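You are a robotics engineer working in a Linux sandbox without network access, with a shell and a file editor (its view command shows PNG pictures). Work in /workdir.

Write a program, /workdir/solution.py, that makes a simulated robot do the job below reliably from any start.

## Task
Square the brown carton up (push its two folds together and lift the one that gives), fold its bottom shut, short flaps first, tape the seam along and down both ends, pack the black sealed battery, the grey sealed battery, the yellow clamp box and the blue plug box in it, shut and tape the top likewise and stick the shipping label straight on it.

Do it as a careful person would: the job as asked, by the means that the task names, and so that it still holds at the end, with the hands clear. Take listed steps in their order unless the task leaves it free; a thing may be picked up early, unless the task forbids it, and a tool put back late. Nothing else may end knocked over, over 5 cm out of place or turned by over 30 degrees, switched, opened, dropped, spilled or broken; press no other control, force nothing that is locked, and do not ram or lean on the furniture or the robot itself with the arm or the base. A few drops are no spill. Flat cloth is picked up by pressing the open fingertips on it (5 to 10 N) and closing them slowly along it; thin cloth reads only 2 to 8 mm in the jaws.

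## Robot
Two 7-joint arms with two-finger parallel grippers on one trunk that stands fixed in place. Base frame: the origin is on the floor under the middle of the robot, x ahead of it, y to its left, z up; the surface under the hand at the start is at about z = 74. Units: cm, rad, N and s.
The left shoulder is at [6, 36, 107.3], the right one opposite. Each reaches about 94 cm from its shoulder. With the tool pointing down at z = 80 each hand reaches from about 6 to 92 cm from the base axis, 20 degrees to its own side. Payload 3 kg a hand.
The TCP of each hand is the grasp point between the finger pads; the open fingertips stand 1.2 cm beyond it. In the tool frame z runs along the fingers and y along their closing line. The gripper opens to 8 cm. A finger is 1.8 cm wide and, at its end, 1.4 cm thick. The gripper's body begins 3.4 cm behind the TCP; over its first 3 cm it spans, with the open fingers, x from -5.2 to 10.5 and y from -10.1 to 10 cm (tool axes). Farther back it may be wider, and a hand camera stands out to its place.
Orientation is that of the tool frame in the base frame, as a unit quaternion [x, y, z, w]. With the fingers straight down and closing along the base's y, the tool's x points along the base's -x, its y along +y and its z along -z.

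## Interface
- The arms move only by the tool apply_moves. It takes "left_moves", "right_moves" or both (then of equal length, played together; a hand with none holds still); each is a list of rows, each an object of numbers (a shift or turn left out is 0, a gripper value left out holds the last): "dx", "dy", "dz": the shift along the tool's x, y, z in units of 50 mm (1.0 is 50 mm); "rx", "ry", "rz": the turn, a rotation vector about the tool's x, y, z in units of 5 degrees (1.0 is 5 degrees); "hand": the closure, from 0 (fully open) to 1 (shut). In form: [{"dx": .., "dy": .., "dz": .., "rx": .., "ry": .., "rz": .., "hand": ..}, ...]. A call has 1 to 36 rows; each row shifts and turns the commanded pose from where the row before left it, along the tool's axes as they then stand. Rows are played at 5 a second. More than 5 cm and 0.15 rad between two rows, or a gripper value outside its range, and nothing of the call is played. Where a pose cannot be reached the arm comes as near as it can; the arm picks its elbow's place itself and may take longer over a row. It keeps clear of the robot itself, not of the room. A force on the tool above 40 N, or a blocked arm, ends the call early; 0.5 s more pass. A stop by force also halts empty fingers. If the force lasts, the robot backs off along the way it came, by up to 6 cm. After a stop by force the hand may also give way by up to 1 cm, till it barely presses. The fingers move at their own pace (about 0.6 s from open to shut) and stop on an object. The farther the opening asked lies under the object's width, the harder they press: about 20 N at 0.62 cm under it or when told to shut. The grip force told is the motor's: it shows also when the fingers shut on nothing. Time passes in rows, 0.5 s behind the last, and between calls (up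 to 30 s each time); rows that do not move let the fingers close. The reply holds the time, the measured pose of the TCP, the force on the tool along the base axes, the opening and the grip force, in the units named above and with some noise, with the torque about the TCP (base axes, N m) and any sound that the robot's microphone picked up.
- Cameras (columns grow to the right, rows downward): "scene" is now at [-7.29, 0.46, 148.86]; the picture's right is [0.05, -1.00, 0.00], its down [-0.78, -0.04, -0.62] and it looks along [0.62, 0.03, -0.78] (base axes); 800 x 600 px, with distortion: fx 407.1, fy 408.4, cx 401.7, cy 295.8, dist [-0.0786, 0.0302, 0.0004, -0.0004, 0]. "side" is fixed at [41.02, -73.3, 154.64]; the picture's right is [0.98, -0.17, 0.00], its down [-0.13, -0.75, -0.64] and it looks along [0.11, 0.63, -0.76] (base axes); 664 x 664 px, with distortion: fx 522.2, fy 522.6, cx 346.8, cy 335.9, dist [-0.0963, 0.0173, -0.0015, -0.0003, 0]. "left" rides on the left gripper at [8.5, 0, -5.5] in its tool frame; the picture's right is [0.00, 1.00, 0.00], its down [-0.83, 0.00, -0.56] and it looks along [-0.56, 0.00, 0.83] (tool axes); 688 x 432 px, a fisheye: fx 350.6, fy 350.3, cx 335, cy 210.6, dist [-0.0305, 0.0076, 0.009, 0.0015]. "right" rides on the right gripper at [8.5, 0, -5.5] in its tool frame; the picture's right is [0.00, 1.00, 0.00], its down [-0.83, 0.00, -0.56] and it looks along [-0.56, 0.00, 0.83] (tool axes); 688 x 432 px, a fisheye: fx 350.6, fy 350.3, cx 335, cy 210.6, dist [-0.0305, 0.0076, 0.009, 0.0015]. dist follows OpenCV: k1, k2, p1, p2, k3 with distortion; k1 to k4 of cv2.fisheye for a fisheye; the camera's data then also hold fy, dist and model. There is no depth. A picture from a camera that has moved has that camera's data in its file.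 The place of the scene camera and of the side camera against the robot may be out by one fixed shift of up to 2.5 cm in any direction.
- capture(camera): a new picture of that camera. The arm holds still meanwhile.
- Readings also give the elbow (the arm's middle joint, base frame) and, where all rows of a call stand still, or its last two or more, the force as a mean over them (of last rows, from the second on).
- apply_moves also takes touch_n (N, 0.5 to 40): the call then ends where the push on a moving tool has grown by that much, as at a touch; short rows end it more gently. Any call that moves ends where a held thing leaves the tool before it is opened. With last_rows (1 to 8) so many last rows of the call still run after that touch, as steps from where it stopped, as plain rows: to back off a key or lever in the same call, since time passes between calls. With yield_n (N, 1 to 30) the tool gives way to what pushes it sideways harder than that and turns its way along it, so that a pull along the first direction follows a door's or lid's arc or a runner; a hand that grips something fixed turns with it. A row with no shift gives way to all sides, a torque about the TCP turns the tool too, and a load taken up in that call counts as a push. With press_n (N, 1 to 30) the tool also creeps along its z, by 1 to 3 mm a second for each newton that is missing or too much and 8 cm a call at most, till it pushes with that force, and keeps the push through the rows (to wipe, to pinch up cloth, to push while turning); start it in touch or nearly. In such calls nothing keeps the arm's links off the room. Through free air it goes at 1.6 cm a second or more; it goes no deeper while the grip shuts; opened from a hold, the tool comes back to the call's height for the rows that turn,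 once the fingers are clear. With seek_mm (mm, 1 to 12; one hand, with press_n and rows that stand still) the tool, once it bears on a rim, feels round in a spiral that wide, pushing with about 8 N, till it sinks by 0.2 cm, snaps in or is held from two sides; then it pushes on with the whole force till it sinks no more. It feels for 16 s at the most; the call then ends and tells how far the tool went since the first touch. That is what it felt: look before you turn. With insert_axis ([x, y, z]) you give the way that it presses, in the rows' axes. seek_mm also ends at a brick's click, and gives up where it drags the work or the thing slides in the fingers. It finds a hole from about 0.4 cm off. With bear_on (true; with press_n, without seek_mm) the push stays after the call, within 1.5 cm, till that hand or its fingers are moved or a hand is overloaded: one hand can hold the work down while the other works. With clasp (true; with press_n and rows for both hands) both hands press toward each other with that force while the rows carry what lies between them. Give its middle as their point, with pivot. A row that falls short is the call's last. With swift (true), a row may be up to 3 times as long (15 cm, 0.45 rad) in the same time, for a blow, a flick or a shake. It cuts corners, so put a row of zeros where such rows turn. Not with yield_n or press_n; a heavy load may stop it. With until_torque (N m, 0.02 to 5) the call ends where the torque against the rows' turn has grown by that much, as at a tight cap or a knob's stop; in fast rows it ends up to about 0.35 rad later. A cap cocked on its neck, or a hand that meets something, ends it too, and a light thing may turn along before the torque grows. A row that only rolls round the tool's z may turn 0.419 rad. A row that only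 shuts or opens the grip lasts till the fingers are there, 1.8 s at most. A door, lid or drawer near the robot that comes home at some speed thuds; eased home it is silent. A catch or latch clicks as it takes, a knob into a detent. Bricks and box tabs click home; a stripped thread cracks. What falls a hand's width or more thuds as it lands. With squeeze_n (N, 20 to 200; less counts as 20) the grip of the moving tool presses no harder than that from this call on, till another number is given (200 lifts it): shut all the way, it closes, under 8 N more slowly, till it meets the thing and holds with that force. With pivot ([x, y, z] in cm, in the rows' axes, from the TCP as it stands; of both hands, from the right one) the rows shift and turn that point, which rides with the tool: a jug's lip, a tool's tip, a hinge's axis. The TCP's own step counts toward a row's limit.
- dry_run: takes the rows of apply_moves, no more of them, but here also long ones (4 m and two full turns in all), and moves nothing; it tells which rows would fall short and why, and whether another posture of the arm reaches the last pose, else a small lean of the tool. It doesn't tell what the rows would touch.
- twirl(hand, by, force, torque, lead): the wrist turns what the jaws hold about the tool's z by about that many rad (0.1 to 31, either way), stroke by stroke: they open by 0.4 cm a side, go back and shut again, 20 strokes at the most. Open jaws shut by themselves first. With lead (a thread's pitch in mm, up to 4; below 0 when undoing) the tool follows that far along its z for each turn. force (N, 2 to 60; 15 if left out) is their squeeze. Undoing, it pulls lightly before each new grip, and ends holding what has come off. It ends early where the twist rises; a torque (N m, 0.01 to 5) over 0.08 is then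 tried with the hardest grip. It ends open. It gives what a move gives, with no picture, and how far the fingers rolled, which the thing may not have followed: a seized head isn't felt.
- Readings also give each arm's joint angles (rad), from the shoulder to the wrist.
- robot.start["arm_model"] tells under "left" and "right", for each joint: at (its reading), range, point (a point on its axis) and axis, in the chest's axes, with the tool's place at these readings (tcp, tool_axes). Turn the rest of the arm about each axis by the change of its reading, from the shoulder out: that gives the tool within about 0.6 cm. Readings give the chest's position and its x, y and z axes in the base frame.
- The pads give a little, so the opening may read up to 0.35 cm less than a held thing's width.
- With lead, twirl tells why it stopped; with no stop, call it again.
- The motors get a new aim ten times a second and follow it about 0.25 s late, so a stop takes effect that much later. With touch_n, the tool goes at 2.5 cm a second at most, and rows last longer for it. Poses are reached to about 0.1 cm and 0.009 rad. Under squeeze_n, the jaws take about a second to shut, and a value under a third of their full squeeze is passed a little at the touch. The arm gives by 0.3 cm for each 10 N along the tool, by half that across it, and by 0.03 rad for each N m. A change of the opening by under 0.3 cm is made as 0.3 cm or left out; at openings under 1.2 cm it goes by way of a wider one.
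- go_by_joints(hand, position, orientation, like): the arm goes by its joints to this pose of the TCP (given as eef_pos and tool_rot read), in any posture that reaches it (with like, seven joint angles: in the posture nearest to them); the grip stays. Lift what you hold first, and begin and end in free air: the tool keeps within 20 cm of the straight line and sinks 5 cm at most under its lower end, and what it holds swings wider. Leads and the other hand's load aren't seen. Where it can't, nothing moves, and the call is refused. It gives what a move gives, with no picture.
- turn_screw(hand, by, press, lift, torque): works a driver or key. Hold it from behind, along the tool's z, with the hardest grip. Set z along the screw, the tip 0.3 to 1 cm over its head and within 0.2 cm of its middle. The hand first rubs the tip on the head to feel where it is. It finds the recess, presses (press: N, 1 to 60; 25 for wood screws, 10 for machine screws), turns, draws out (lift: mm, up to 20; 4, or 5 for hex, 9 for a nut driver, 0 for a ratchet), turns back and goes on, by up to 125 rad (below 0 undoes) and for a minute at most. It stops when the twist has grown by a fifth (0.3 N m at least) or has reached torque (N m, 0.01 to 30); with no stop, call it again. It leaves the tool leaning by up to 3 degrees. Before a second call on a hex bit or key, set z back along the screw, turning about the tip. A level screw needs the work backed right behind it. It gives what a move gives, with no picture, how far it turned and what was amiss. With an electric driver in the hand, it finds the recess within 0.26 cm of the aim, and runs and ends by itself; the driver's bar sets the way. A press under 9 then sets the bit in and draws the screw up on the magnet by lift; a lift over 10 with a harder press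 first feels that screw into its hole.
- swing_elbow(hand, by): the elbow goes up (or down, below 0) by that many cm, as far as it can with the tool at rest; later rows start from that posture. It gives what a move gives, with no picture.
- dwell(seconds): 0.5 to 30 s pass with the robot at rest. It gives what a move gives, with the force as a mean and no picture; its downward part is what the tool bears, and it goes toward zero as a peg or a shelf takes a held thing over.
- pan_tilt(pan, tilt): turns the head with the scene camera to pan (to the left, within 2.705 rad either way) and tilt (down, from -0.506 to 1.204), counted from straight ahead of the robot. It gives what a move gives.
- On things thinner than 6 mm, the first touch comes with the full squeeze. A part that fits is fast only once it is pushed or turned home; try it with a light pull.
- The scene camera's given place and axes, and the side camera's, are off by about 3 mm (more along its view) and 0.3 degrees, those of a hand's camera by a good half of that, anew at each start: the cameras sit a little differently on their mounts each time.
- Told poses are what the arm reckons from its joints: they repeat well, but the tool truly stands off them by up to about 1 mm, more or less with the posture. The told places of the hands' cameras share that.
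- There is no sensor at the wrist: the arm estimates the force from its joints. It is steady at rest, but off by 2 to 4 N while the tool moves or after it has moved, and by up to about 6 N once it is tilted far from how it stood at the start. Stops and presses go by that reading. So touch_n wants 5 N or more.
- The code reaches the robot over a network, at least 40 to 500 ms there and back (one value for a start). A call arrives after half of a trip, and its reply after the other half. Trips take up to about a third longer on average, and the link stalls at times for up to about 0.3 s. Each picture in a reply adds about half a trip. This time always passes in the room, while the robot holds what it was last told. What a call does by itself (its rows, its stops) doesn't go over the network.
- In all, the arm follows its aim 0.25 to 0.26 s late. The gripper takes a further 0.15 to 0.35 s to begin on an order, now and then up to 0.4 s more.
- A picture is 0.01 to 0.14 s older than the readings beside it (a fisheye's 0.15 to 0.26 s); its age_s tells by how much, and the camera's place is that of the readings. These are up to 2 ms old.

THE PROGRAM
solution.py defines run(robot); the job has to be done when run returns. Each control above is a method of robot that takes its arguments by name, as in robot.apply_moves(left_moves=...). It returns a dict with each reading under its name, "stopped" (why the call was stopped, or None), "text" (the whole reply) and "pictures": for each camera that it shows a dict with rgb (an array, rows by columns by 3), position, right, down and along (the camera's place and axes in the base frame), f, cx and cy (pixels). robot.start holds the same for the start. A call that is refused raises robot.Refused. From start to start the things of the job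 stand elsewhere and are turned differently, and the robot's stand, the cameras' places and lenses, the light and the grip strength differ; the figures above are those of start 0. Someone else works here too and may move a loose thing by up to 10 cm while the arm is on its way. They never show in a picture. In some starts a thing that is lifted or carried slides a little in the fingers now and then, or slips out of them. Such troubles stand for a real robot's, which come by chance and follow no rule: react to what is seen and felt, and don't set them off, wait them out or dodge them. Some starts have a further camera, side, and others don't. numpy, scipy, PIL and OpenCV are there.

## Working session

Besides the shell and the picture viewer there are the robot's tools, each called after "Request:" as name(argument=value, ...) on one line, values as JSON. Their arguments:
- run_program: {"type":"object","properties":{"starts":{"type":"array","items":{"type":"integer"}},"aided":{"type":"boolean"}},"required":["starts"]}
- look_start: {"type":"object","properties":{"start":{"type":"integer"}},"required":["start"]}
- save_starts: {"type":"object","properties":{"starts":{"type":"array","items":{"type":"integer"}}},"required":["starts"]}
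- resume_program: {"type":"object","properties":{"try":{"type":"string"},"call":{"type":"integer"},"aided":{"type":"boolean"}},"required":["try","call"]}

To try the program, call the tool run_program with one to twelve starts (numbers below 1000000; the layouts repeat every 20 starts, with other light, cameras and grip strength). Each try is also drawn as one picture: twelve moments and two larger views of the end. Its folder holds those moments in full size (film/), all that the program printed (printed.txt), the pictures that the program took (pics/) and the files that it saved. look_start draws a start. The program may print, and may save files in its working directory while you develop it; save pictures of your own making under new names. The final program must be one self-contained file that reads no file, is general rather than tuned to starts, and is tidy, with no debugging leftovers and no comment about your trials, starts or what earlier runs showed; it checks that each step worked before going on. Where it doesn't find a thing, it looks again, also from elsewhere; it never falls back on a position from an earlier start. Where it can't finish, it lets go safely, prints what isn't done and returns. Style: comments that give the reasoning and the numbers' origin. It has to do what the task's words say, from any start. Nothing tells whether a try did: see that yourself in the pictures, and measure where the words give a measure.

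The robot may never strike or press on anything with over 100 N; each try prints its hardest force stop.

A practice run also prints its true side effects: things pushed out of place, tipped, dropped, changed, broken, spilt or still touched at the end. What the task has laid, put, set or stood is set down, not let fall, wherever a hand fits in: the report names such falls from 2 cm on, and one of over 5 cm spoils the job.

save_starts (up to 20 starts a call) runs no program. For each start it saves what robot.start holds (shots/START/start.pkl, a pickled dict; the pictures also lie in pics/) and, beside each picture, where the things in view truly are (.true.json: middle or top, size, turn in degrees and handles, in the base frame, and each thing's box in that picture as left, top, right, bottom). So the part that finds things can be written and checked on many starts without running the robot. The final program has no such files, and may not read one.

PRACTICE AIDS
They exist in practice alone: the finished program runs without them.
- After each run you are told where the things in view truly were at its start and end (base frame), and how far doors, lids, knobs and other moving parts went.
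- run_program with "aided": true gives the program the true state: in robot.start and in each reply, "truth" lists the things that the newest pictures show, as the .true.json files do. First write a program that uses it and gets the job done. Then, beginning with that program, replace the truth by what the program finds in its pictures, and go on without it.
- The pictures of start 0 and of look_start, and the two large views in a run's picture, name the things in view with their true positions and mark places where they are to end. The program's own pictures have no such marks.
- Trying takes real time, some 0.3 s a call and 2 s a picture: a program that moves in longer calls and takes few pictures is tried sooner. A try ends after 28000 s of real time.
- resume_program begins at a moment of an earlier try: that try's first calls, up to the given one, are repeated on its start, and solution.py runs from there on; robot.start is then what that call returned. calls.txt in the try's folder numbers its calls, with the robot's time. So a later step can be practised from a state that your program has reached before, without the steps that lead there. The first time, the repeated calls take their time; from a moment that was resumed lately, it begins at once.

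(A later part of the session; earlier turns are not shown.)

```bash
cd /workdir && W=175 ./lg; ls runs/052_start5/film
```

```text
=== STEP 2 standing it up
 143.2 turn_over:469 L[51.8,38.0,88.1] F[1,1,-0] g7.2 R[52.2,-0.4,88.0] F[0,-1,0] g7.2 B[47.7,18.6,82.8]/-89 C[52.1,18.6,74.2]/-89/t0 w=93  
 144.6 turn_over:470 L[51.9,33.4,83.1] F[0,1,-1] g7.2 R[52.2,4.0,83.2] F[-1,-0,1] g7.2   
 146.0 turn_over:473 L[51.9,32.5,83.2] F[1,11,1] g7.2 R[52.3,5.0,83.2] F[0,-10,2] g7.2 B[47.8,18.6,82.8]/-89 C[52.2,18.7,74.2]/-89/t0 w=90  
 151.4 turn_over:481 L[52.4,32.4,89.0] F[-0,10,0] g7.2 R[52.8,4.9,89.0] F[-1,-9,-1] g7.2 B[52.2,18.6,93.3]/-89 w=90  
 153.6 turn_over:483 L[52.2,33.2,87.8] F[0,0,-1] g7.2 R[52.5,4.1,87.9] F[2,1,0] g7.2 B[52.0,18.6,92.1]/-90 w=90  
 155.2 turn_over:484 L[52.1,37.9,92.8] F[0,0,-0] g7.2 R[52.5,-0.6,92.7] F[0,-1,0] g7.2   
 163.0 watch:86 L[45.7,32.3,113.2] F[1,0,1] g8.0 R[45.4,-3.3,114.7] F[-1,-0,0] g8.0   
 164.3 watch:86 L[45.4,31.9,113.5] F[0,0,0] g8.0 R[45.0,-3.4,115.0] F[1,-1,-1] g8.0   
 164.3 watch:88 PIC ['left']
 164.3 watch:88 PIC ['right']
       > refine [ 51.8  18.8 -88.9  -0.3  -0.2  -0.4  -1.5   2. ] fit 0.80
       > see_box ((51.8, 18.8, -88.9 deg), array([-0., -0., -1.,  2.]), 'B[52.0,18.6,92.1]/-90 w=90')
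=== STEP 3 folding the bottom
 168.2 pinch:507 L[60.6,19.1,104.6] F[-0,0,2] g4.5   
 169.6 pinch:508 L[60.4,19.0,99.6] F[0,-0,2] g4.5   
 171.3 pinch:509 L[60.5,19.0,99.6] F[-1,-1,1] g0.3 R[45.0,-3.5,115.1] F[1,-0,-1] g8.0 B[51.8,18.6,92.1]/-89 w=90  
 175.6 spread_fl:521 L[52.0,15.7,99.5] F[-1,-0,1] g0.3 B[48.3,7.5,92.1]/0 w=76  
 178.6 pinch:507 R[44.2,-2.3,109.2] F[-1,1,-1] g4.5 B[48.4,7.5,92.1]/0 w=77   right hand orow 10 (row 10: the arm would meet the other arm; short by 0.7 cm and 0.122 rad)
FAILED Trouble('right hand out of reach, approached as far as the arm can row 10 (row 10: the arm would meet the other arm; short by 0.7 cm and 0.122 rad)') ['go:1681', 'fold_
00_0s.png
01_16s.png
02_28s.png
03_41s.png
04_54s.png
05_65s.png
06_85s.png
07_104s.png
08_127s.png
09_145s.png
10_163s.png
11_179s.png
```

View /workdir/runs/052_start5/film.png

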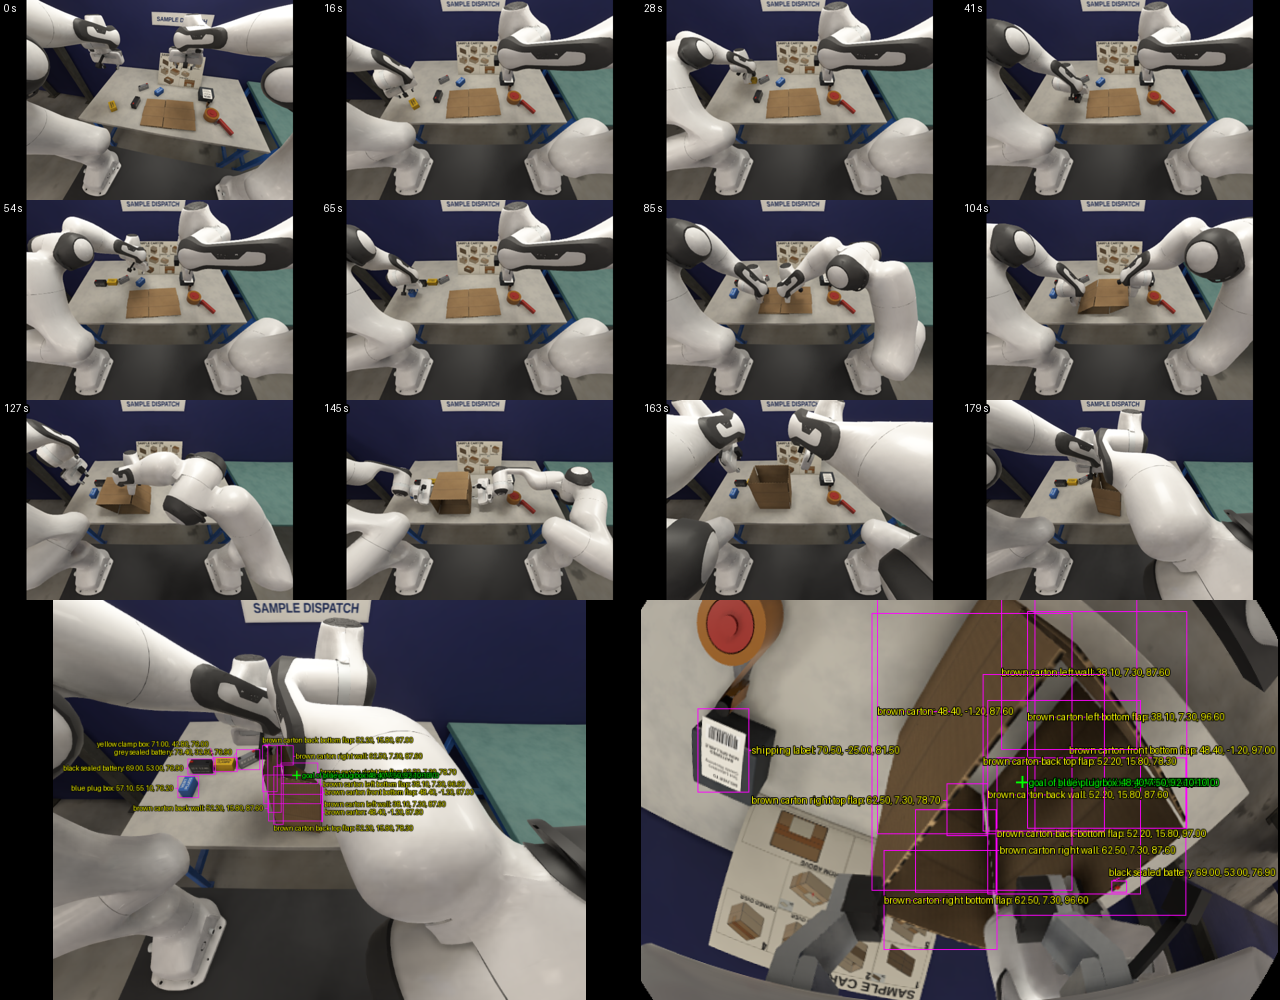

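```bash
cd /workdir && ls && wc -l p1_core.py p2_vision.py p3_job.py && cat mk lg && cat p1_core.py
```

```text
aid.py
base.py
cam.py
camlib.py
col.py
cv.py
dbg.py
e1.py
e10.py
e11.py
e12.py
e13.py
e2.py
e3.py
e4.py
e5.py
e6.py
e7.py
e8.py
e9.py
k1.py
k2.py
k3.py
k4.py
k5.py
kin.py
ld.py
lg
mk
mont.py
p1_core.py
p2_vision.py
p3_job.py
pics
runs
rv.py
shots
solution.py
start0
sv.py
t1.py
t10.py
t2.py
t3.py
t4.py
t5.py
t6.py
t7.py
t8.py
t9.py
v
vt.py
  260 p1_core.py
  491 p2_vision.py
  837 p3_job.py
 1588 total
#!/usr/bin/env python3
"""mk [final] | mk [last=N] [run step]"""
import sys,json,glob
a=sys.argv[1:]; src=''.join(open('/workdir/'+f).read() for f in ('p1_core.py','p2_vision.py','p3_job.py'))
if a!=['final']:
    last=99; res=None
    if a and a[0].startswith('last='): last=int(a.pop(0)[5:])
    if a:
        d=glob.glob('/workdir/runs/'+a[0]+'*')[0]; res=[r for r in map(json.loads,open(d+'/steps.jsonl')) if r['step']==int(a[1])][0]
        c=[l.split() for l in open(d+'/calls.txt') if l[0].isdigit()]
        print('try',d.split('/')[-1],'call',[l[0] for l in c if float(l[1])<=res['t']+.051 and l[3]!='dry_run'][-1])
    src+=open('/workdir/dbg.py').read()+'RESUME = %r\nLAST = %d\n'%(res,last)
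compile(src,'s','exec'); open('/workdir/solution.py','w').write(src)
#!/bin/bash
# lg [run-prefix] : print log
d=$(ls -d /workdir/runs/${1}* | tail -1); cat $d/log.txt | cut -c1-${W:-190}
"""Erects a flat carton, packs it, tapes it shut and labels it, with two arms.

Lengths are in cm, forces in N and angles in degrees unless said otherwise. A pose is a pair
(position, rotation matrix) of a hand's TCP in the base frame. The sizes of the carton, the
goods, the tape gun and the label are those of the things themselves; where they stand is taken
from pictures alone.
"""
import itertools
import math

import cv2
import numpy as np
from scipy.spatial.transform import Rotation

X, Y, Z = np.eye(3)
HANDS = ('left', 'right')
SIDE = {'left': 1, 'right': -1}
TABLE = 74.0                        # height of the table's top
OPEN = 8.0                          # widest opening of the jaws


class Trouble(Exception):
    """A step did not come out as it should."""


# ------------------------------------------------------------------------------ geometry

def V(*values):
    return np.array(values, float)


def sin(deg):
    return math.sin(math.radians(deg))


def cos(deg):
    return math.cos(math.radians(deg))


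def unit(v):
    return np.asarray(v, float) / np.linalg.norm(v)


def wrap(deg, period=360.0):
    return (deg + period / 2) % period - period / 2


def heading(deg):
    return V(cos(deg), sin(deg), 0)


def bearing(v):
    return math.degrees(math.atan2(v[1], v[0]))


def rot(axis, deg):
    return Rotation.from_rotvec(unit(axis) * math.radians(deg)).as_matrix()


def angle_between(a, b):
    return math.degrees(Rotation.from_matrix(a.T @ b).magnitude())


def frame(z, x):
    """The axes whose z is `z` and whose x lies as near to `x` as it can."""
    z = unit(z)
    x = unit(x - z * (x @ z))
    return np.column_stack([x, np.cross(z, x), z])


def slant(toward, deg):
    """The direction that leaves the straight way down by `deg` toward a level direction."""
    return toward * sin(deg) - Z * cos(deg)


DOWN = frame(-Z, -X)
# The middle of the fingertips' end and its two corners, in the tool's axes.
TIP, TIP_FORE, TIP_AFT = V(0, 0, 1.2), V(0.9, 0, 1.2), V(-0.9, 0, 1.2)


def put(point, axes, part):
    """The pose that brings `part` of the hand to `point`."""
    return point - axes @ part, axes


def shifted(pose, by):
    return pose[0] + by, pose[1]


def backed(pose, by):
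    return shifted(pose, -by * pose[1][:, 2])


def rolled(hand, deg):
    """Fingers down, and the camera turned outward from the robot's side by `deg`.

    The last joint allows about -90 to 190.
    """
    return frame(-Z, heading(180 - SIDE[hand] * deg))


def swing_and_roll(hand, axes):
    """Splits an orientation into its slant (a rotation vector) and its outward roll."""
    about = np.cross(-Z, axes[:, 2])
    swing = about / (np.linalg.norm(about) + 1e-9) * math.acos(np.clip(-axes[2, 2], -1, 1))
    x = Rotation.from_rotvec(-swing).apply(axes[:, 0].copy())
    return swing, wrap(SIDE[hand] * (180 - bearing(x)))


def way_over(hand, start, goal, height):
    """Up to that height over the table, across and down; the wrist rolls the way it can."""
    up, over = (V(p[0], p[1], max(p[2], TABLE + height)) for p in (start[0], goal[0]))
    (swing, roll), (swing_to, roll_to) = (swing_and_roll(hand, pose[1]) for pose in (start, goal))
    halfway = Rotation.from_rotvec((swing + swing_to) / 2).as_matrix() @ rolled(hand, (roll + roll_to) / 2)
    return [(up, start[1]), ((up + over) / 2, halfway), (over, goal[1]), goal]


class Place:
    """A frame that stands on the table; calling it turns a pose in that frame into a base pose."""

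    def __init__(self, x, y, yaw):
        self.x, self.y, self.yaw = x, y, yaw
        self.origin, self.axes = V(x, y, TABLE), rot(Z, yaw)

    def __call__(self, point, axes, part=V(0, 0, 0)):
        return put(self.point(point), self.axes @ axes, part)

    def point(self, local):
        return self.origin + np.asarray(local, float) @ self.axes.T

    def local(self, point):
        return (np.asarray(point, float) - self.origin) @ self.axes

    def apart(self, other):
        return math.hypot(self.x - other.x, self.y - other.y)

    def __repr__(self):
        return '(%.1f, %.1f, %.1f deg)' % (self.x, self.y, self.yaw)


# ------------------------------------------------------------------------------ moving

class Arms:
    """Turns poses into the relative rows of apply_moves, and keeps the newest readings."""

    def __init__(self, robot):
        self.robot = robot
        self.now = dict(robot.start)
        self.aim = {hand: self.pose(hand) for hand in HANDS}
        self.asked = {hand: self.gap(hand) for hand in HANDS}
        self.heard = ''

    def pose(self, hand):
        return (V(*self.now[hand + '_eef_pos']),
                Rotation.from_quat(self.now[hand + '_tool_rot']).as_matrix())

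    def force(self, hand):
        return V(*self.now[hand + '_force'])

    def torque(self, hand):
        return V(*self.now[hand + '_wrist_torque'])

    def gap(self, hand):
        return self.now[hand + '_finger_gap']

    def take(self, reply):
        self.now.update(reply)
        self.heard += ' ' + str(reply.get('heard') or '')
        return reply

    def settle(self, *hands):
        """After a stop or a press the robot goes on from where the hand is, not from its aim.

        A turn of under 1.5 degrees is only the wrist's give, and the robot's own aim has none.
        """
        for hand in hands:
            (position, axes), aimed = self.pose(hand), self.aim[hand][1]
            self.aim[hand] = position, aimed if angle_between(axes, aimed) < 1.5 else axes

    @staticmethod
    def rows(start, path):
        (p, axes), rows = start, []
        for q, turned, gap in path:
            shift = axes.T @ (q - p) / 5.0
            turn = np.degrees(Rotation.from_matrix(axes.T @ turned).as_rotvec()) / 5.0
            row = dict(zip(('dx', 'dy', 'dz', 'rx', 'ry', 'rz'), map(float, [*shift, *turn])))
            if gap is not None:
                row['hand'] = float(np.clip(1 - gap / OPEN, 0, 1))
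            rows.append(row)
            p, axes = q, turned
        return rows

    def paths(self, ways, step, turn, gap):
        """Cuts the ways into rows of at most `step` cm and `turn` degrees, the hands in time."""
        last = {hand: self.aim[hand] for hand in ways}
        paths = {hand: [] for hand in ways}
        for k in range(max(map(len, ways.values()))):
            goals = {hand: way[min(k, len(way) - 1)] for hand, way in ways.items()}
            count = max(max(1, math.ceil(np.linalg.norm(goal[0] - last[hand][0]) / step),
                            math.ceil(angle_between(goal[1], last[hand][1]) / turn))
                        for hand, goal in goals.items())
            for hand, goal in goals.items():
                p, axes = last[hand]
                about = Rotation.from_matrix(axes.T @ goal[1]).as_rotvec()
                for part in np.arange(1, count + 1) / count:
                    paths[hand].append((p + (goal[0] - p) * part,
                                        axes @ Rotation.from_rotvec(about * part).as_matrix(),
                                        goal[2] if len(goal) > 2 else gap))
                last[hand] = goal[:2]
        return paths

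    def go(self, left=None, right=None, step=4.5, turn=8.0, gap=None, may_stop=False, **options):
        """Moves one hand or both through poses (each may carry an opening as a third entry).

        Returns why it stopped early, if that is allowed or asked for with touch_n.
        """
        ways = {hand: way if isinstance(way, list) else [way]
                for hand, way in zip(HANDS, (left, right)) if way is not None}
        paths = self.paths(ways, step, turn, gap)
        self.heard = ''
        for first in range(0, len(next(iter(paths.values()))), 36):
            parts = {hand: path[first:first + 36] for hand, path in paths.items()}
            moves = {hand + '_moves': self.rows(self.aim[hand], part) for hand, part in parts.items()}
            reply = self.take(self.robot.apply_moves(**moves, **options))
            for hand, part in parts.items():
                self.aim[hand] = part[-1][:2]
                if part[-1][2] is not None:
                    self.asked[hand] = part[-1][2]
            short = [key for key in reply if 'out of reach' in key]
            stopped = reply.get('stopped') or (short and '%s %s' % (short[0], reply[short[0]]))
            if stopped or 'press_n' in options:
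                self.settle(*ways)
            if stopped:
                if may_stop or ('touch_n' in options and not short):
                    return stopped
                raise Trouble(stopped)
        return None

    def one(self, hand, way, **options):
        return self.go(**{hand: way}, **options)

    def travel(self, height, gap=None, **goals):
        self.go(**{hand: way_over(hand, self.aim[hand], goal, height) for hand, goal in goals.items()}, gap=gap)
        self.settle(*goals)

    def reaches(self, hand, way):
        rows = self.rows(self.aim[hand], [(*pose, None) for pose in way])
        return not any('fall short' in key for key in self.robot.dry_run(**{hand + '_moves': rows}))

    def jaws(self, gap, *hands, **options):
        self.take(self.robot.apply_moves(**{hand + '_moves': [dict(hand=float(1 - gap / OPEN))]
                                            for hand in hands}, **options))
        self.asked.update({hand: gap for hand in hands})

    def bear(self, hand, newtons, rows=5):
        """Presses along the fingers and keeps the push while the other hand works."""
        self.one(hand, [self.aim[hand]] * rows, press_n=newtons, bear_on=True)

    def wait(self, seconds):
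        self.take(self.robot.dwell(seconds=seconds))
```

```bash
cd /workdir && cat p3_job.py | head -420
```

```text
# ------------------------------------------------------------------------------ room on the table
# A solid is a box (origin, axes, low corner, high corner); what moves among them is a cloud of points.

def solid(place, low, high, lean=0):
    return place.origin, place.axes @ rot(Y, lean), V(*low), V(*high)


def cloud(*boxes):
    """Points no more than 1.5 cm apart that fill these boxes."""
    return np.concatenate([np.stack(np.meshgrid(*[np.linspace(a, b, math.ceil((b - a) / 1.5) + 1)
                                                  for a, b in zip(low, high)]), -1).reshape(-1, 3)
                           for low, high in boxes])


def clearance(points, solids):
    least = 99.0
    for origin, axes, low, high in solids:
        local = (points - origin) @ axes
        out = np.maximum(low - local, local - high)
        least = min(least, (np.linalg.norm(np.maximum(out, 0), axis=1) + np.minimum(out.max(1), 0)).min())
    return least


def corners(solids):
    return np.concatenate([origin + block(low, high).reshape(-1, 3) @ axes.T for origin, axes, low, high in solids])


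def hand_cloud(pose, gap):
    """Fingers, their roots, the body, the camera with its bracket, and the wrist."""
    half = gap / 2
    return pose[0] + cloud(((-0.9, half, -2.1), (0.9, half + 1.4, 1.2)), ((-0.9, -half - 1.4, -2.1), (0.9, -half, 1.2)),
                           ((-1, -half - 2.6, -3.4), (1, half + 2.6, -2.1)), ((-2, -10.3, -8), (2, 10.3, -3.4)),
                           ((-5.2, -1.5, -8.5), (10.7, 1.5, -5)), ((-4.4, -4.4, -18), (4.4, 4.4, -11))) @ pose[1].T


# What the carton and the hands fill while it is squared and stood up (in the flat's frame),
# and while it is folded, taped and turned over (in the standing carton's).
SQUARING_ROOM = cloud(((-25, -14, 0), (29.5, 14, 1)), ((29, -11, 4), (35, 11, 10)), ((35, -3, 5), (38, 3, 10)),
                      ((-31, -10, 2), (-25, 10, 8)))
WORKING_ROOM = cloud(((-15, -13, 0), (15, 13, 7)), ((-11, -24, 3), (11, 24, 7)), ((13, -3, 4), (17, 3, 10)),
                     ((17, -3, 10), (25.5, 3, 21)))
FLAT_CLOUD = cloud(((-12, -13.7, 0.5), (29.1, 13.7, 0.5)))
SHOULDER = V(6, 36, 107.3)          # of the left arm, which handles the goods
EASY_REACH = 71                     # 9 cm under the arm's reach with the fingers down

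GRIP_DEPTH = 0.5                    # a shallow grip keeps the hand's body high in the narrow carton
FLOOR = 2 * BOARD                   # two layers of flaps
# The goods stand side by side across the carton. The hand is nearly as wide as the carton is long,
# so each is set down near the middle and shoved toward an end by the shut fingers, which then
# open as far as there is room. Name, end, the hand's lean, and that opening (None: no shove).
PACKING = (('yellow clamp box', 1, 0, OPEN), ('blue plug box', -1, 18, OPEN),
           ('black sealed battery', -1, 18, 0), ('grey sealed battery', 1, 0, None))
PACK_Y = -2.65                      # the hand's camera and its other side both clear the long walls

GUN_GRIP = V(-5.5, -1.83, 2.95)     # on the handle, next to the roll
ROLLER = V(-19.7, -3.15, 0)         # the gun's roller in the tool's axes
ROLLER_RADIUS = 1.3
LABEL_AT = V(0, -4.2, 0)            # on one long flap, half a centimetre from the edge


class Job:
    def __init__(self, robot):
        self.robot, self.arms = robot, Arms(robot)
        self.shift = V(0, 0, 0)     # how far the scene camera stands off its told place
        self.edges = self.flat = self.gun = self.label = self.leaflet = None
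        self.items = {}             # the goods that are still on the table
        self.start = self.station = None        # where the flat is squared, and where the carton is worked on
        self.box, self.crease = None, ON_FLAPS

    # -------------------------------------------------------------------------- looking

    def view(self, camera):
        data = self.arms.take(self.robot.capture(camera=camera))['pictures'][camera]
        if camera == 'scene':
            return View(data, self.shift)
        return View(data, hand=(self.arms.pose(camera)[1], self.arms.gap(camera)))

    def park(self):
        """High and wide, where the arms hide nothing from the scene camera."""
        self.arms.travel(36, OPEN, **{hand: (V(42, 42 * SIDE[hand], TABLE + 36), rolled(hand, 45)) for hand in HANDS})

    def watch(self, middle, hands=HANDS):
        """Pictures from both sides, 45 degrees from above, with the fingers 8 cm over the tallest flap."""
        self.arms.travel(34, OPEN, **{hand: look_pose(V(min(middle[0], 58) - 8, np.clip(middle[1], -8, 14) + 27 * SIDE[hand],
                                                        TABLE + 44), middle, SIDE[hand] * Y) for hand in hands})
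        return [self.view(hand) for hand in hands]

    def look_around(self):
        """Pictures from one place after another, for as long as the caller wants more."""
        self.park()
        yield self.view('scene')
        for hand, y in (('left', 30), ('right', -28), ('left', 5), ('left', 55), ('right', -52)):
            self.arms.travel(36, **{hand: look_pose(V(45, y, TABLE + 46), V(60, y, TABLE), -X)})
            yield self.view(hand)
            self.park()

    def find(self, name, search, first=None, least=0.55):
        """Searches the first picture and, if the thing doesn't fit well there, further ones."""
        best, best_fit = None, 0.0
        for view in itertools.chain([first] if first else [], self.look_around()):
            found, fit = search(view)
            if fit >= least:
                return found
            if fit > best_fit:
                best, best_fit = found, fit
        if best_fit < 0.7 * least:
            raise Trouble('the %s was not found' % name)
        return best

    def fixtures(self):
        """The things that have to stay where they are."""
        solids = []
        if self.gun:
            hub = self.gun.point(HUB)
            solids += [solid(self.gun, (-15.4, -3.1, 0), (-1.6, -0.6, 4.5)), solid(self.gun, (8, -6.3, 0), (15.4, 0, 5.8))]
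            solids += [solid(Place(hub[0], hub[1], yaw), (-5, -2.1, 0), (5, 2.1, 5.8)) for yaw in (0, 45, 90, 135)]
        if self.label:
            solids.append(solid(self.label, (-5.7, -5.9, 0), (8.3, 5.9, LABEL_HIGH)))
        if self.leaflet:
            solids.append(solid(self.leaflet, (0, -21, 0), (12, 21, 31), lean=30.6))
        return solids

    def goods(self, but=None):
        return [solid(item.place, -V(*item.size) * (0.5, 0.5, 0), V(*item.size) * (0.5, 0.5, 1) + TERMINALS * Z)
                for name, item in self.items.items() if name != but]

    def find_item(self, name, first=None):
        def search(view):
            within = on_table(self.edges, 1)
            for thing in self.fixtures()[:7]:
                within &= ~hidden_by(view, corners([thing]), 1)
            return search_item(view, name, within)

        self.items[name] = self.find(name, search, first, 0.5)

    def find_flat(self, first=None):
        self.flat = self.find('carton', lambda view: search_flat(view, on_table(self.edges, -8)), first, 0.4)

    def see_flat(self):
        for _ in range(2):
            views = self.watch(self.flat.point(FLAT.mean((0, 1))))
            place, fit = match(views, 'brown', FLAT, [(self.flat.x, self.flat.y, self.flat.yaw)], (3, 3, 8))
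            if fit > 0.5:
                self.flat = place
                return
            self.find_flat()
        raise Trouble('the flat carton was not seen clearly')

    def see_tube(self):
        """Updates the place of the lying carton, and returns the angle of its short walls."""
        views = self.watch(self.flat.point(6 * Z))
        rough = max((climb(lambda p: overlap(views, 'brown', tube(p)), (self.flat.x, self.flat.y, self.flat.yaw, angle),
                           (2, 2, 6, 10), 2) for angle in (10, 55, 90)), key=lambda found: found[1])[0]
        numbers, fit = refine(views, 'brown', tube, rough, (2, 2, 8, 10))
        if fit < 0.4:
            raise Trouble('the opened carton was not seen clearly')
        self.flat = Place(*numbers[:3])
        return numbers[3]

    def see_box(self, flaps=(0, 0, 0, 0), views=None):
        """Updates the place of the standing carton, and returns how far its flaps are folded in."""
        def shape(numbers):
            return carton(numbers, self.crease)

        views = views or self.watch(self.box.point(self.crease * Z))
        start = (self.box.x, self.box.y, self.box.yaw, 0, *flaps)
        rough = climb(lambda p: overlap(views, 'brown', shape(p)), start, (2, 2, 6, 0, 0, 0, 0, 0), 2)[0]
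        numbers, fit = refine(views, 'brown', shape, rough, (2, 2, 8, 3, 12, 12, 12, 12), (2, 1.2, 0.8, 0.5, 0.35))
        if fit < 0.45:
            raise Trouble('the carton does not stand as it should')
        self.box = Place(*numbers[:3])
        return numbers[4:]

    def survey(self):
        self.arms.take(self.robot.pan_tilt(pan=0.0, tilt=0.9))
        self.park()
        scene = self.view('scene')
        self.edges = self.find('table', lambda view: (table_edges(view), float(table_edges(view) is not None)), scene)
        self.find_flat(scene)
        rough = self.flat
        self.see_flat()
        # The hands' cameras stand where they are told to, so the carton shows the scene camera's shift.
        faces = self.flat.point(FLAT)
        shift, fit = refine([scene], 'brown', lambda p: faces - p, self.flat.origin - rough.origin, (3, 3, 3),
                            (3, 2, 1, 0.6, 0.4))
        if fit > 0.4 and np.linalg.norm(shift) < 4:
            self.shift, scene.eye = shift, scene.eye + shift
            self.edges = table_edges(scene) or self.edges
        self.gun = self.find('tape gun', lambda view: search_gun(view, on_table(self.edges, 1)), scene)
        self.label = self.find('label', lambda view: search_label(view, on_table(self.edges, 1)), scene)
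        leaflet, fit = search_leaflet(scene, self.edges)
        # If the card isn't made out, the hands keep off the strip at the table's back where it could stand.
        self.leaflet = leaflet if fit > 0.3 else Place(self.edges[1] - 30, 0, 0)
        for name in GOODS:
            self.find_item(name, scene)

    # -------------------------------------------------------------------------- handling the goods

    def choose_grip(self, name):
        """The grip from above with the least slant that is in reach and clear of everything else."""
        item, ways = self.items[name], []
        middle = item.place.point((item.size[2] - GRIP_DEPTH) * Z)
        outward = np.sign(item.place.local(middle + middle - SHOULDER)[:2] + 1e-9)
        others = self.fixtures() + self.goods(but=name)
        for pitch, lean, end in itertools.product((0, 16, 30, -16), (0, 12), (1, -1)):
            axes = item.place.axes @ rot(Y, -pitch * outward[0]) @ rot(X, lean * outward[1]) @ frame(-Z, end * X)
            roll = swing_and_roll('left', axes)[1]
            room = clearance(hand_cloud((middle, axes), item.size[1] + 2.4), others)
            if -60 < roll < 165 and room > -0.3:
                ways.append((abs(pitch) + 2 * lean + abs(roll - 45) / 20 + 40 * max(0, 1 - room), (middle, axes)))
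        for _, grip in sorted(ways, key=lambda way: way[0]):
            if self.arms.reaches('left', way_over('left', self.arms.aim['left'], backed(grip, 11), 16) + [grip]):
                return grip
        raise Trouble('the %s cannot be reached' % name)

    def still_there(self, name):
        """Looks with the left hand's camera; if the item has gone, finds it anew."""
        view, before = self.view('left'), self.items[name].place
        item, fit = see_item([view], name, [(before.x, before.y, before.yaw)])
        if fit < 0.55:
            self.find_item(name, view)
            return False
        item.place = Place(item.place.x, item.place.y, before.yaw + wrap(item.place.yaw - before.yaw, 180))
        self.items[name] = item
        return item.place.apart(before) < 2.5 and abs(item.place.yaw - before.yaw) < 15

    def holds(self, item):
        return abs(self.arms.gap('left') - item.size[1]) < 0.7

    def pick(self, name, height):
        """Takes an item with the left hand and lifts it; returns the grip in the item's own frame."""
        for _ in range(6):
            grip, before = self.choose_grip(name), self.items[name].place
            self.arms.travel(height, OPEN, left=backed(grip, 11))
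            if not self.still_there(name):
                continue
            item = self.items[name]
            local = V(0, 0, item.size[2] - GRIP_DEPTH), before.axes.T @ grip[1]
            grip = item.place(*local)
            self.arms.go(left=backed(grip, 4.5), gap=min(OPEN, item.size[1] + 2.4))
            if not self.arms.go(left=grip, step=0.5, touch_n=12):
                self.arms.jaws(0, 'left', squeeze_n=60)
                if self.holds(item):
                    self.arms.go(left=shifted(grip, 8 * Z), step=2)
                    if self.holds(item):
                        return local
            self.arms.jaws(min(OPEN, item.size[1] + 2.4), 'left')
            self.arms.go(left=backed(grip, 11))
        raise Trouble('the %s could not be picked up' % name)

    def kept_free(self, route=()):
        """The cells of the plan that the carton and the hands need."""
        busy = footprint(self.station.point(WORKING_ROOM), 1.5)
        if self.box is None:
            busy |= footprint(self.start.point(SQUARING_ROOM), 1.5)
            busy |= footprint(self.start.point(cloud(((-14, -16, 0), (14, 16, 0)))), 1)
        for place in route:
            busy |= footprint(place.point(FLAT), 2)
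        return busy

    def free_spots(self, name, busy):
        """Places left of the station, clear of all else, where the open fingers fit round the item."""
        long, wide = self.items[name].size[:2]
        bodies = ~on_table(self.edges, 2)
        for thing in self.fixtures() + self.goods(but=name):
            bodies |= footprint(corners([thing]))
        busy = busy | bodies
        for other in self.items.values():
            if other.name != name:
                busy |= footprint(other.place.point([(0, side * (other.size[1] / 2 + 3.5), 0) for side in (1, -1)]), 1)
        near = (np.linalg.norm(PLAN - SHOULDER[:2], axis=2) < EASY_REACH) & (PLAN[..., 1] > self.station.y + 17)
        near &= PLAN[..., 0] > 32   # nearer than that the elbow is folded to its stop
        spots = []
        for yaw in (0, 90):
            free = near.copy()
            for mask, size in ((busy, (long + 1.5, wide + 1.5)), (bodies, (4, wide + 8))):
                cells = np.ceil(2 * V(*size)).astype(int)[::1 if yaw == 0 else -1]
                free &= cv2.dilate(mask.astype(np.uint8), np.ones(cells, np.uint8)) == 0
            spots += [Place(x, y, yaw) for x, y in PLAN[::2, ::2][free[::2, ::2]]]
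        # Filling up from the corner next to the station leaves the most room for the next one.
        return sorted(spots, key=lambda spot: math.hypot(spot.x - self.station.x - 10, spot.y - self.station.y - 25))

    def set_aside(self, name, local, busy):
        item, others = self.items[name], self.fixtures() + self.goods(but=name)
        tried = []
        for spot in self.free_spots(name, busy):
            for place in (spot, Place(spot.x, spot.y, spot.yaw + 180)):
                grip = place(*local)
                if (not -60 < swing_and_roll('left', grip[1])[1] < 135
                        or any(place.apart(other) < 4 and place.yaw == other.yaw for other in tried)):
                    continue
                tried.append(place)
                way = way_over('left', self.arms.aim['left'], shifted(grip, 2 * Z), 13 if self.box is None else 27)
                if clearance(hand_cloud(grip, item.size[1] + 2.4), others) < 0.8 or not self.arms.reaches('left', way):
                    continue
                self.arms.go(left=way, step=3.5)
                if self.holds(item):
                    self.arms.go(left=grip, step=0.4, touch_n=10)
                    self.arms.jaws(min(OPEN, item.size[1] + 2.4), 'left')
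                    self.arms.go(left=shifted(grip, 8 * Z))
                    item.place = place
                else:
                    self.find_item(name)
                return
        self.arms.go(left=item.place(*local), step=0.5, touch_n=10)
        self.arms.jaws(OPEN, 'left')
        raise Trouble('there is no room for the %s' % name)

    # -------------------------------------------------------------------------- making room

    def choose_station(self):
        """Both arms work best 52 cm ahead and a little to the left; the fixtures may ask for more."""
        fixtures = self.fixtures()

        def first_clear(places, room):
            rooms = [min(1.0, clearance(place.point(room), fixtures)) for place in places]
            return places[int(np.argmax(rooms))]

        xs = [x for x in (52, 51, 50, 49, 48) if x > self.edges[0] + 14] or [self.edges[0] + 14]
        self.station = first_clear([Place(x, y, 0) for y in range(7, 15) for x in xs], WORKING_ROOM)
        self.start = first_clear([Place(self.station.x, y, -90) for y in range(13, 26)], SQUARING_ROOM)

    def drag_route(self):
        """The flat's way to its start, bowed as little as it takes to pass the fixtures and stay on the table."""
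        fixtures, (front, back, _, _) = self.fixtures(), self.edges
        turn = wrap(self.start.yaw - self.flat.yaw)

        def route(bow):
            return [Place(*(self.flat.origin * (1 - t) + self.start.origin * t + bow * sin(180 * t))[:2],
                          self.flat.yaw + turn * t) for t in np.linspace(0, 1, 13)]

        def cost(bow):
            places = route(bow)[1:]
            tight = sum(max(0, 1.5 - clearance(place.point(FLAT_CLOUD), fixtures)) for place in places)
            over = sum(max(0, front + 6 - x, x - 76) for place in places for x in place.point([-9 * X, 11 * X])[:, 0])
            return np.linalg.norm(bow) + 20 * (tight + over)

        return route(min((V(x, y, 0) for x in range(-9, 10, 3) for y in range(-3, 19, 3)), key=cost))

    def clear_way(self, route):
        """Moves the goods out of the carton's way, and to where the left hand can later take them."""
        busy = self.kept_free(route)

        def in_the_way(item):
            return ((footprint(item.faces()) & busy).any() or item.place.y < self.station.y + 17
                    or np.linalg.norm((item.place.origin - SHOULDER)[:2]) > EASY_REACH + 4)

        for moved in range(10):
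            names = [name for name, item in self.items.items() if in_the_way(item)]
            if not names:
                return moved
            # Those on the left go first, since they may stand where the others are to go.
            name = max(names, key=lambda name: self.items[name].place.y)
            self.set_aside(name, self.pick(name, 16), busy)
        raise Trouble('the goods could not be moved out of the way')

    def drag(self, route):
        """Both hands press on the flat with about 8 N and slide it, 55 degrees at most with one hold."""
        route = [place for place in route if abs(place.yaw - self.flat.yaw) <= 55]
        yaw = wrap(route[len(route) // 2].yaw)
        ahead = 1 if abs(wrap(yaw + 90)) < 120 else -1      # the left hand takes the point that lies further left
        line = wrap(yaw + 90 * (1 - ahead) + 90) - 90
        # The cameras point away from each other, unless that asks too much of a wrist.
        axes = {'left': frame(-Z, ahead * (-X if line > -135 else X)), 'right': frame(-Z, ahead * (X if line < -45 else -X))}
        spots = {hand: V(1 - 10 * ahead * SIDE[hand], 0, 0) for hand in HANDS}
        self.arms.travel(22, OPEN, **{hand: self.flat(spots[hand] + 3.2 * Z, axes[hand]) for hand in HANDS})
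        for hand in HANDS:
            self.arms.one(hand, self.flat(spots[hand] + 1.0 * Z, axes[hand]), step=0.3, touch_n=7)
            spots[hand][2] = min(self.arms.pose(hand)[0][2] - TABLE, 2.6) - 0.35
        self.arms.go(**{hand: [place(spots[hand], axes[hand]) for place in route] for hand in HANDS}, step=1.5, turn=3)
        self.arms.go(**{hand: shifted(self.arms.aim[hand], 3 * Z) for hand in HANDS}, step=1.5)
        self.flat = route[-1]

    def lay_out_flat(self):
        for _ in range(7):
            self.choose_station()
            route = self.drag_route()
            if self.clear_way(route):
                self.see_flat()
            elif self.flat.apart(self.start) < 1.5 and abs(wrap(self.flat.yaw + 90)) < 3:
                return
            else:
                self.drag(route)
                self.see_flat()
        raise Trouble('the flat carton could not be moved into place')

    # -------------------------------------------------------------------------- squaring

    def push_folds(self, angle):
        """The left fingers stop the lower fold, the right ones push the upper one and lift it.

        Folded card springs back by about 42 degrees if it has been held a while, and by far more
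        if not, so the walls are held at 135 degrees before they are let go at 90.
        """
        flat, arms = self.flat, self.arms

        def stop(lean, u=-12.5, high=0.12):
            return flat(V(u, 0, high + 1.8 * sin(lean)), frame(slant(X, lean), -X), TIP_AFT)

        def pusher(u, high, lean=12):
            return flat(V(u, 0, high), frame(slant(-X, lean), -X), TIP_FORE)

        def on_fold(deg, rise, squeeze):
            """Where the upper fold lies at that angle (the walls are 24 and 17 long between their creases)."""
            reach = V(24 + 17 * cos(deg), 0, 17 * sin(deg))
            u, _, high = rot(Y, -rise) @ (reach - squeeze * unit(reach))
            return pusher(u - 12.6, high + 0.48, 12 - 0.17 * max(0, deg - 40))

        if angle < 15:
            arms.travel(16, 6.4, left=stop(5, -13.4, 1.2), right=pusher(30.6, 2))
            arms.go(left=[stop(5, -13.4), stop(5, -12.3)], right=[pusher(30.4, 1.1), pusher(29.6, 1.1)], step=1)
            arms.go(right=[on_fold(*point) for point in ((2, 0, 0), (2, 0, 0.4), (4, 0.5, 0.7), (8, 1, 0.7), (14, 2, 0.6),
                                                         (22, 2, 0.4), (30, 2, 0.3))], step=0.5)
        else:
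            arms.travel(26, 6.4, left=stop(28, -15, 1.2), right=on_fold(angle - 5, 0, -3))
            arms.go(left=stop(28), right=on_fold(angle - 5, 0, -1), step=1)
        # The left hand leans away as its wall comes up.
        rest = [point for point in ((40, 1, 12), (50, 1, 20), (60, 1, 26), (70, 0.7, 28), (76, 0.4, 28), (81, 0, 28))
```

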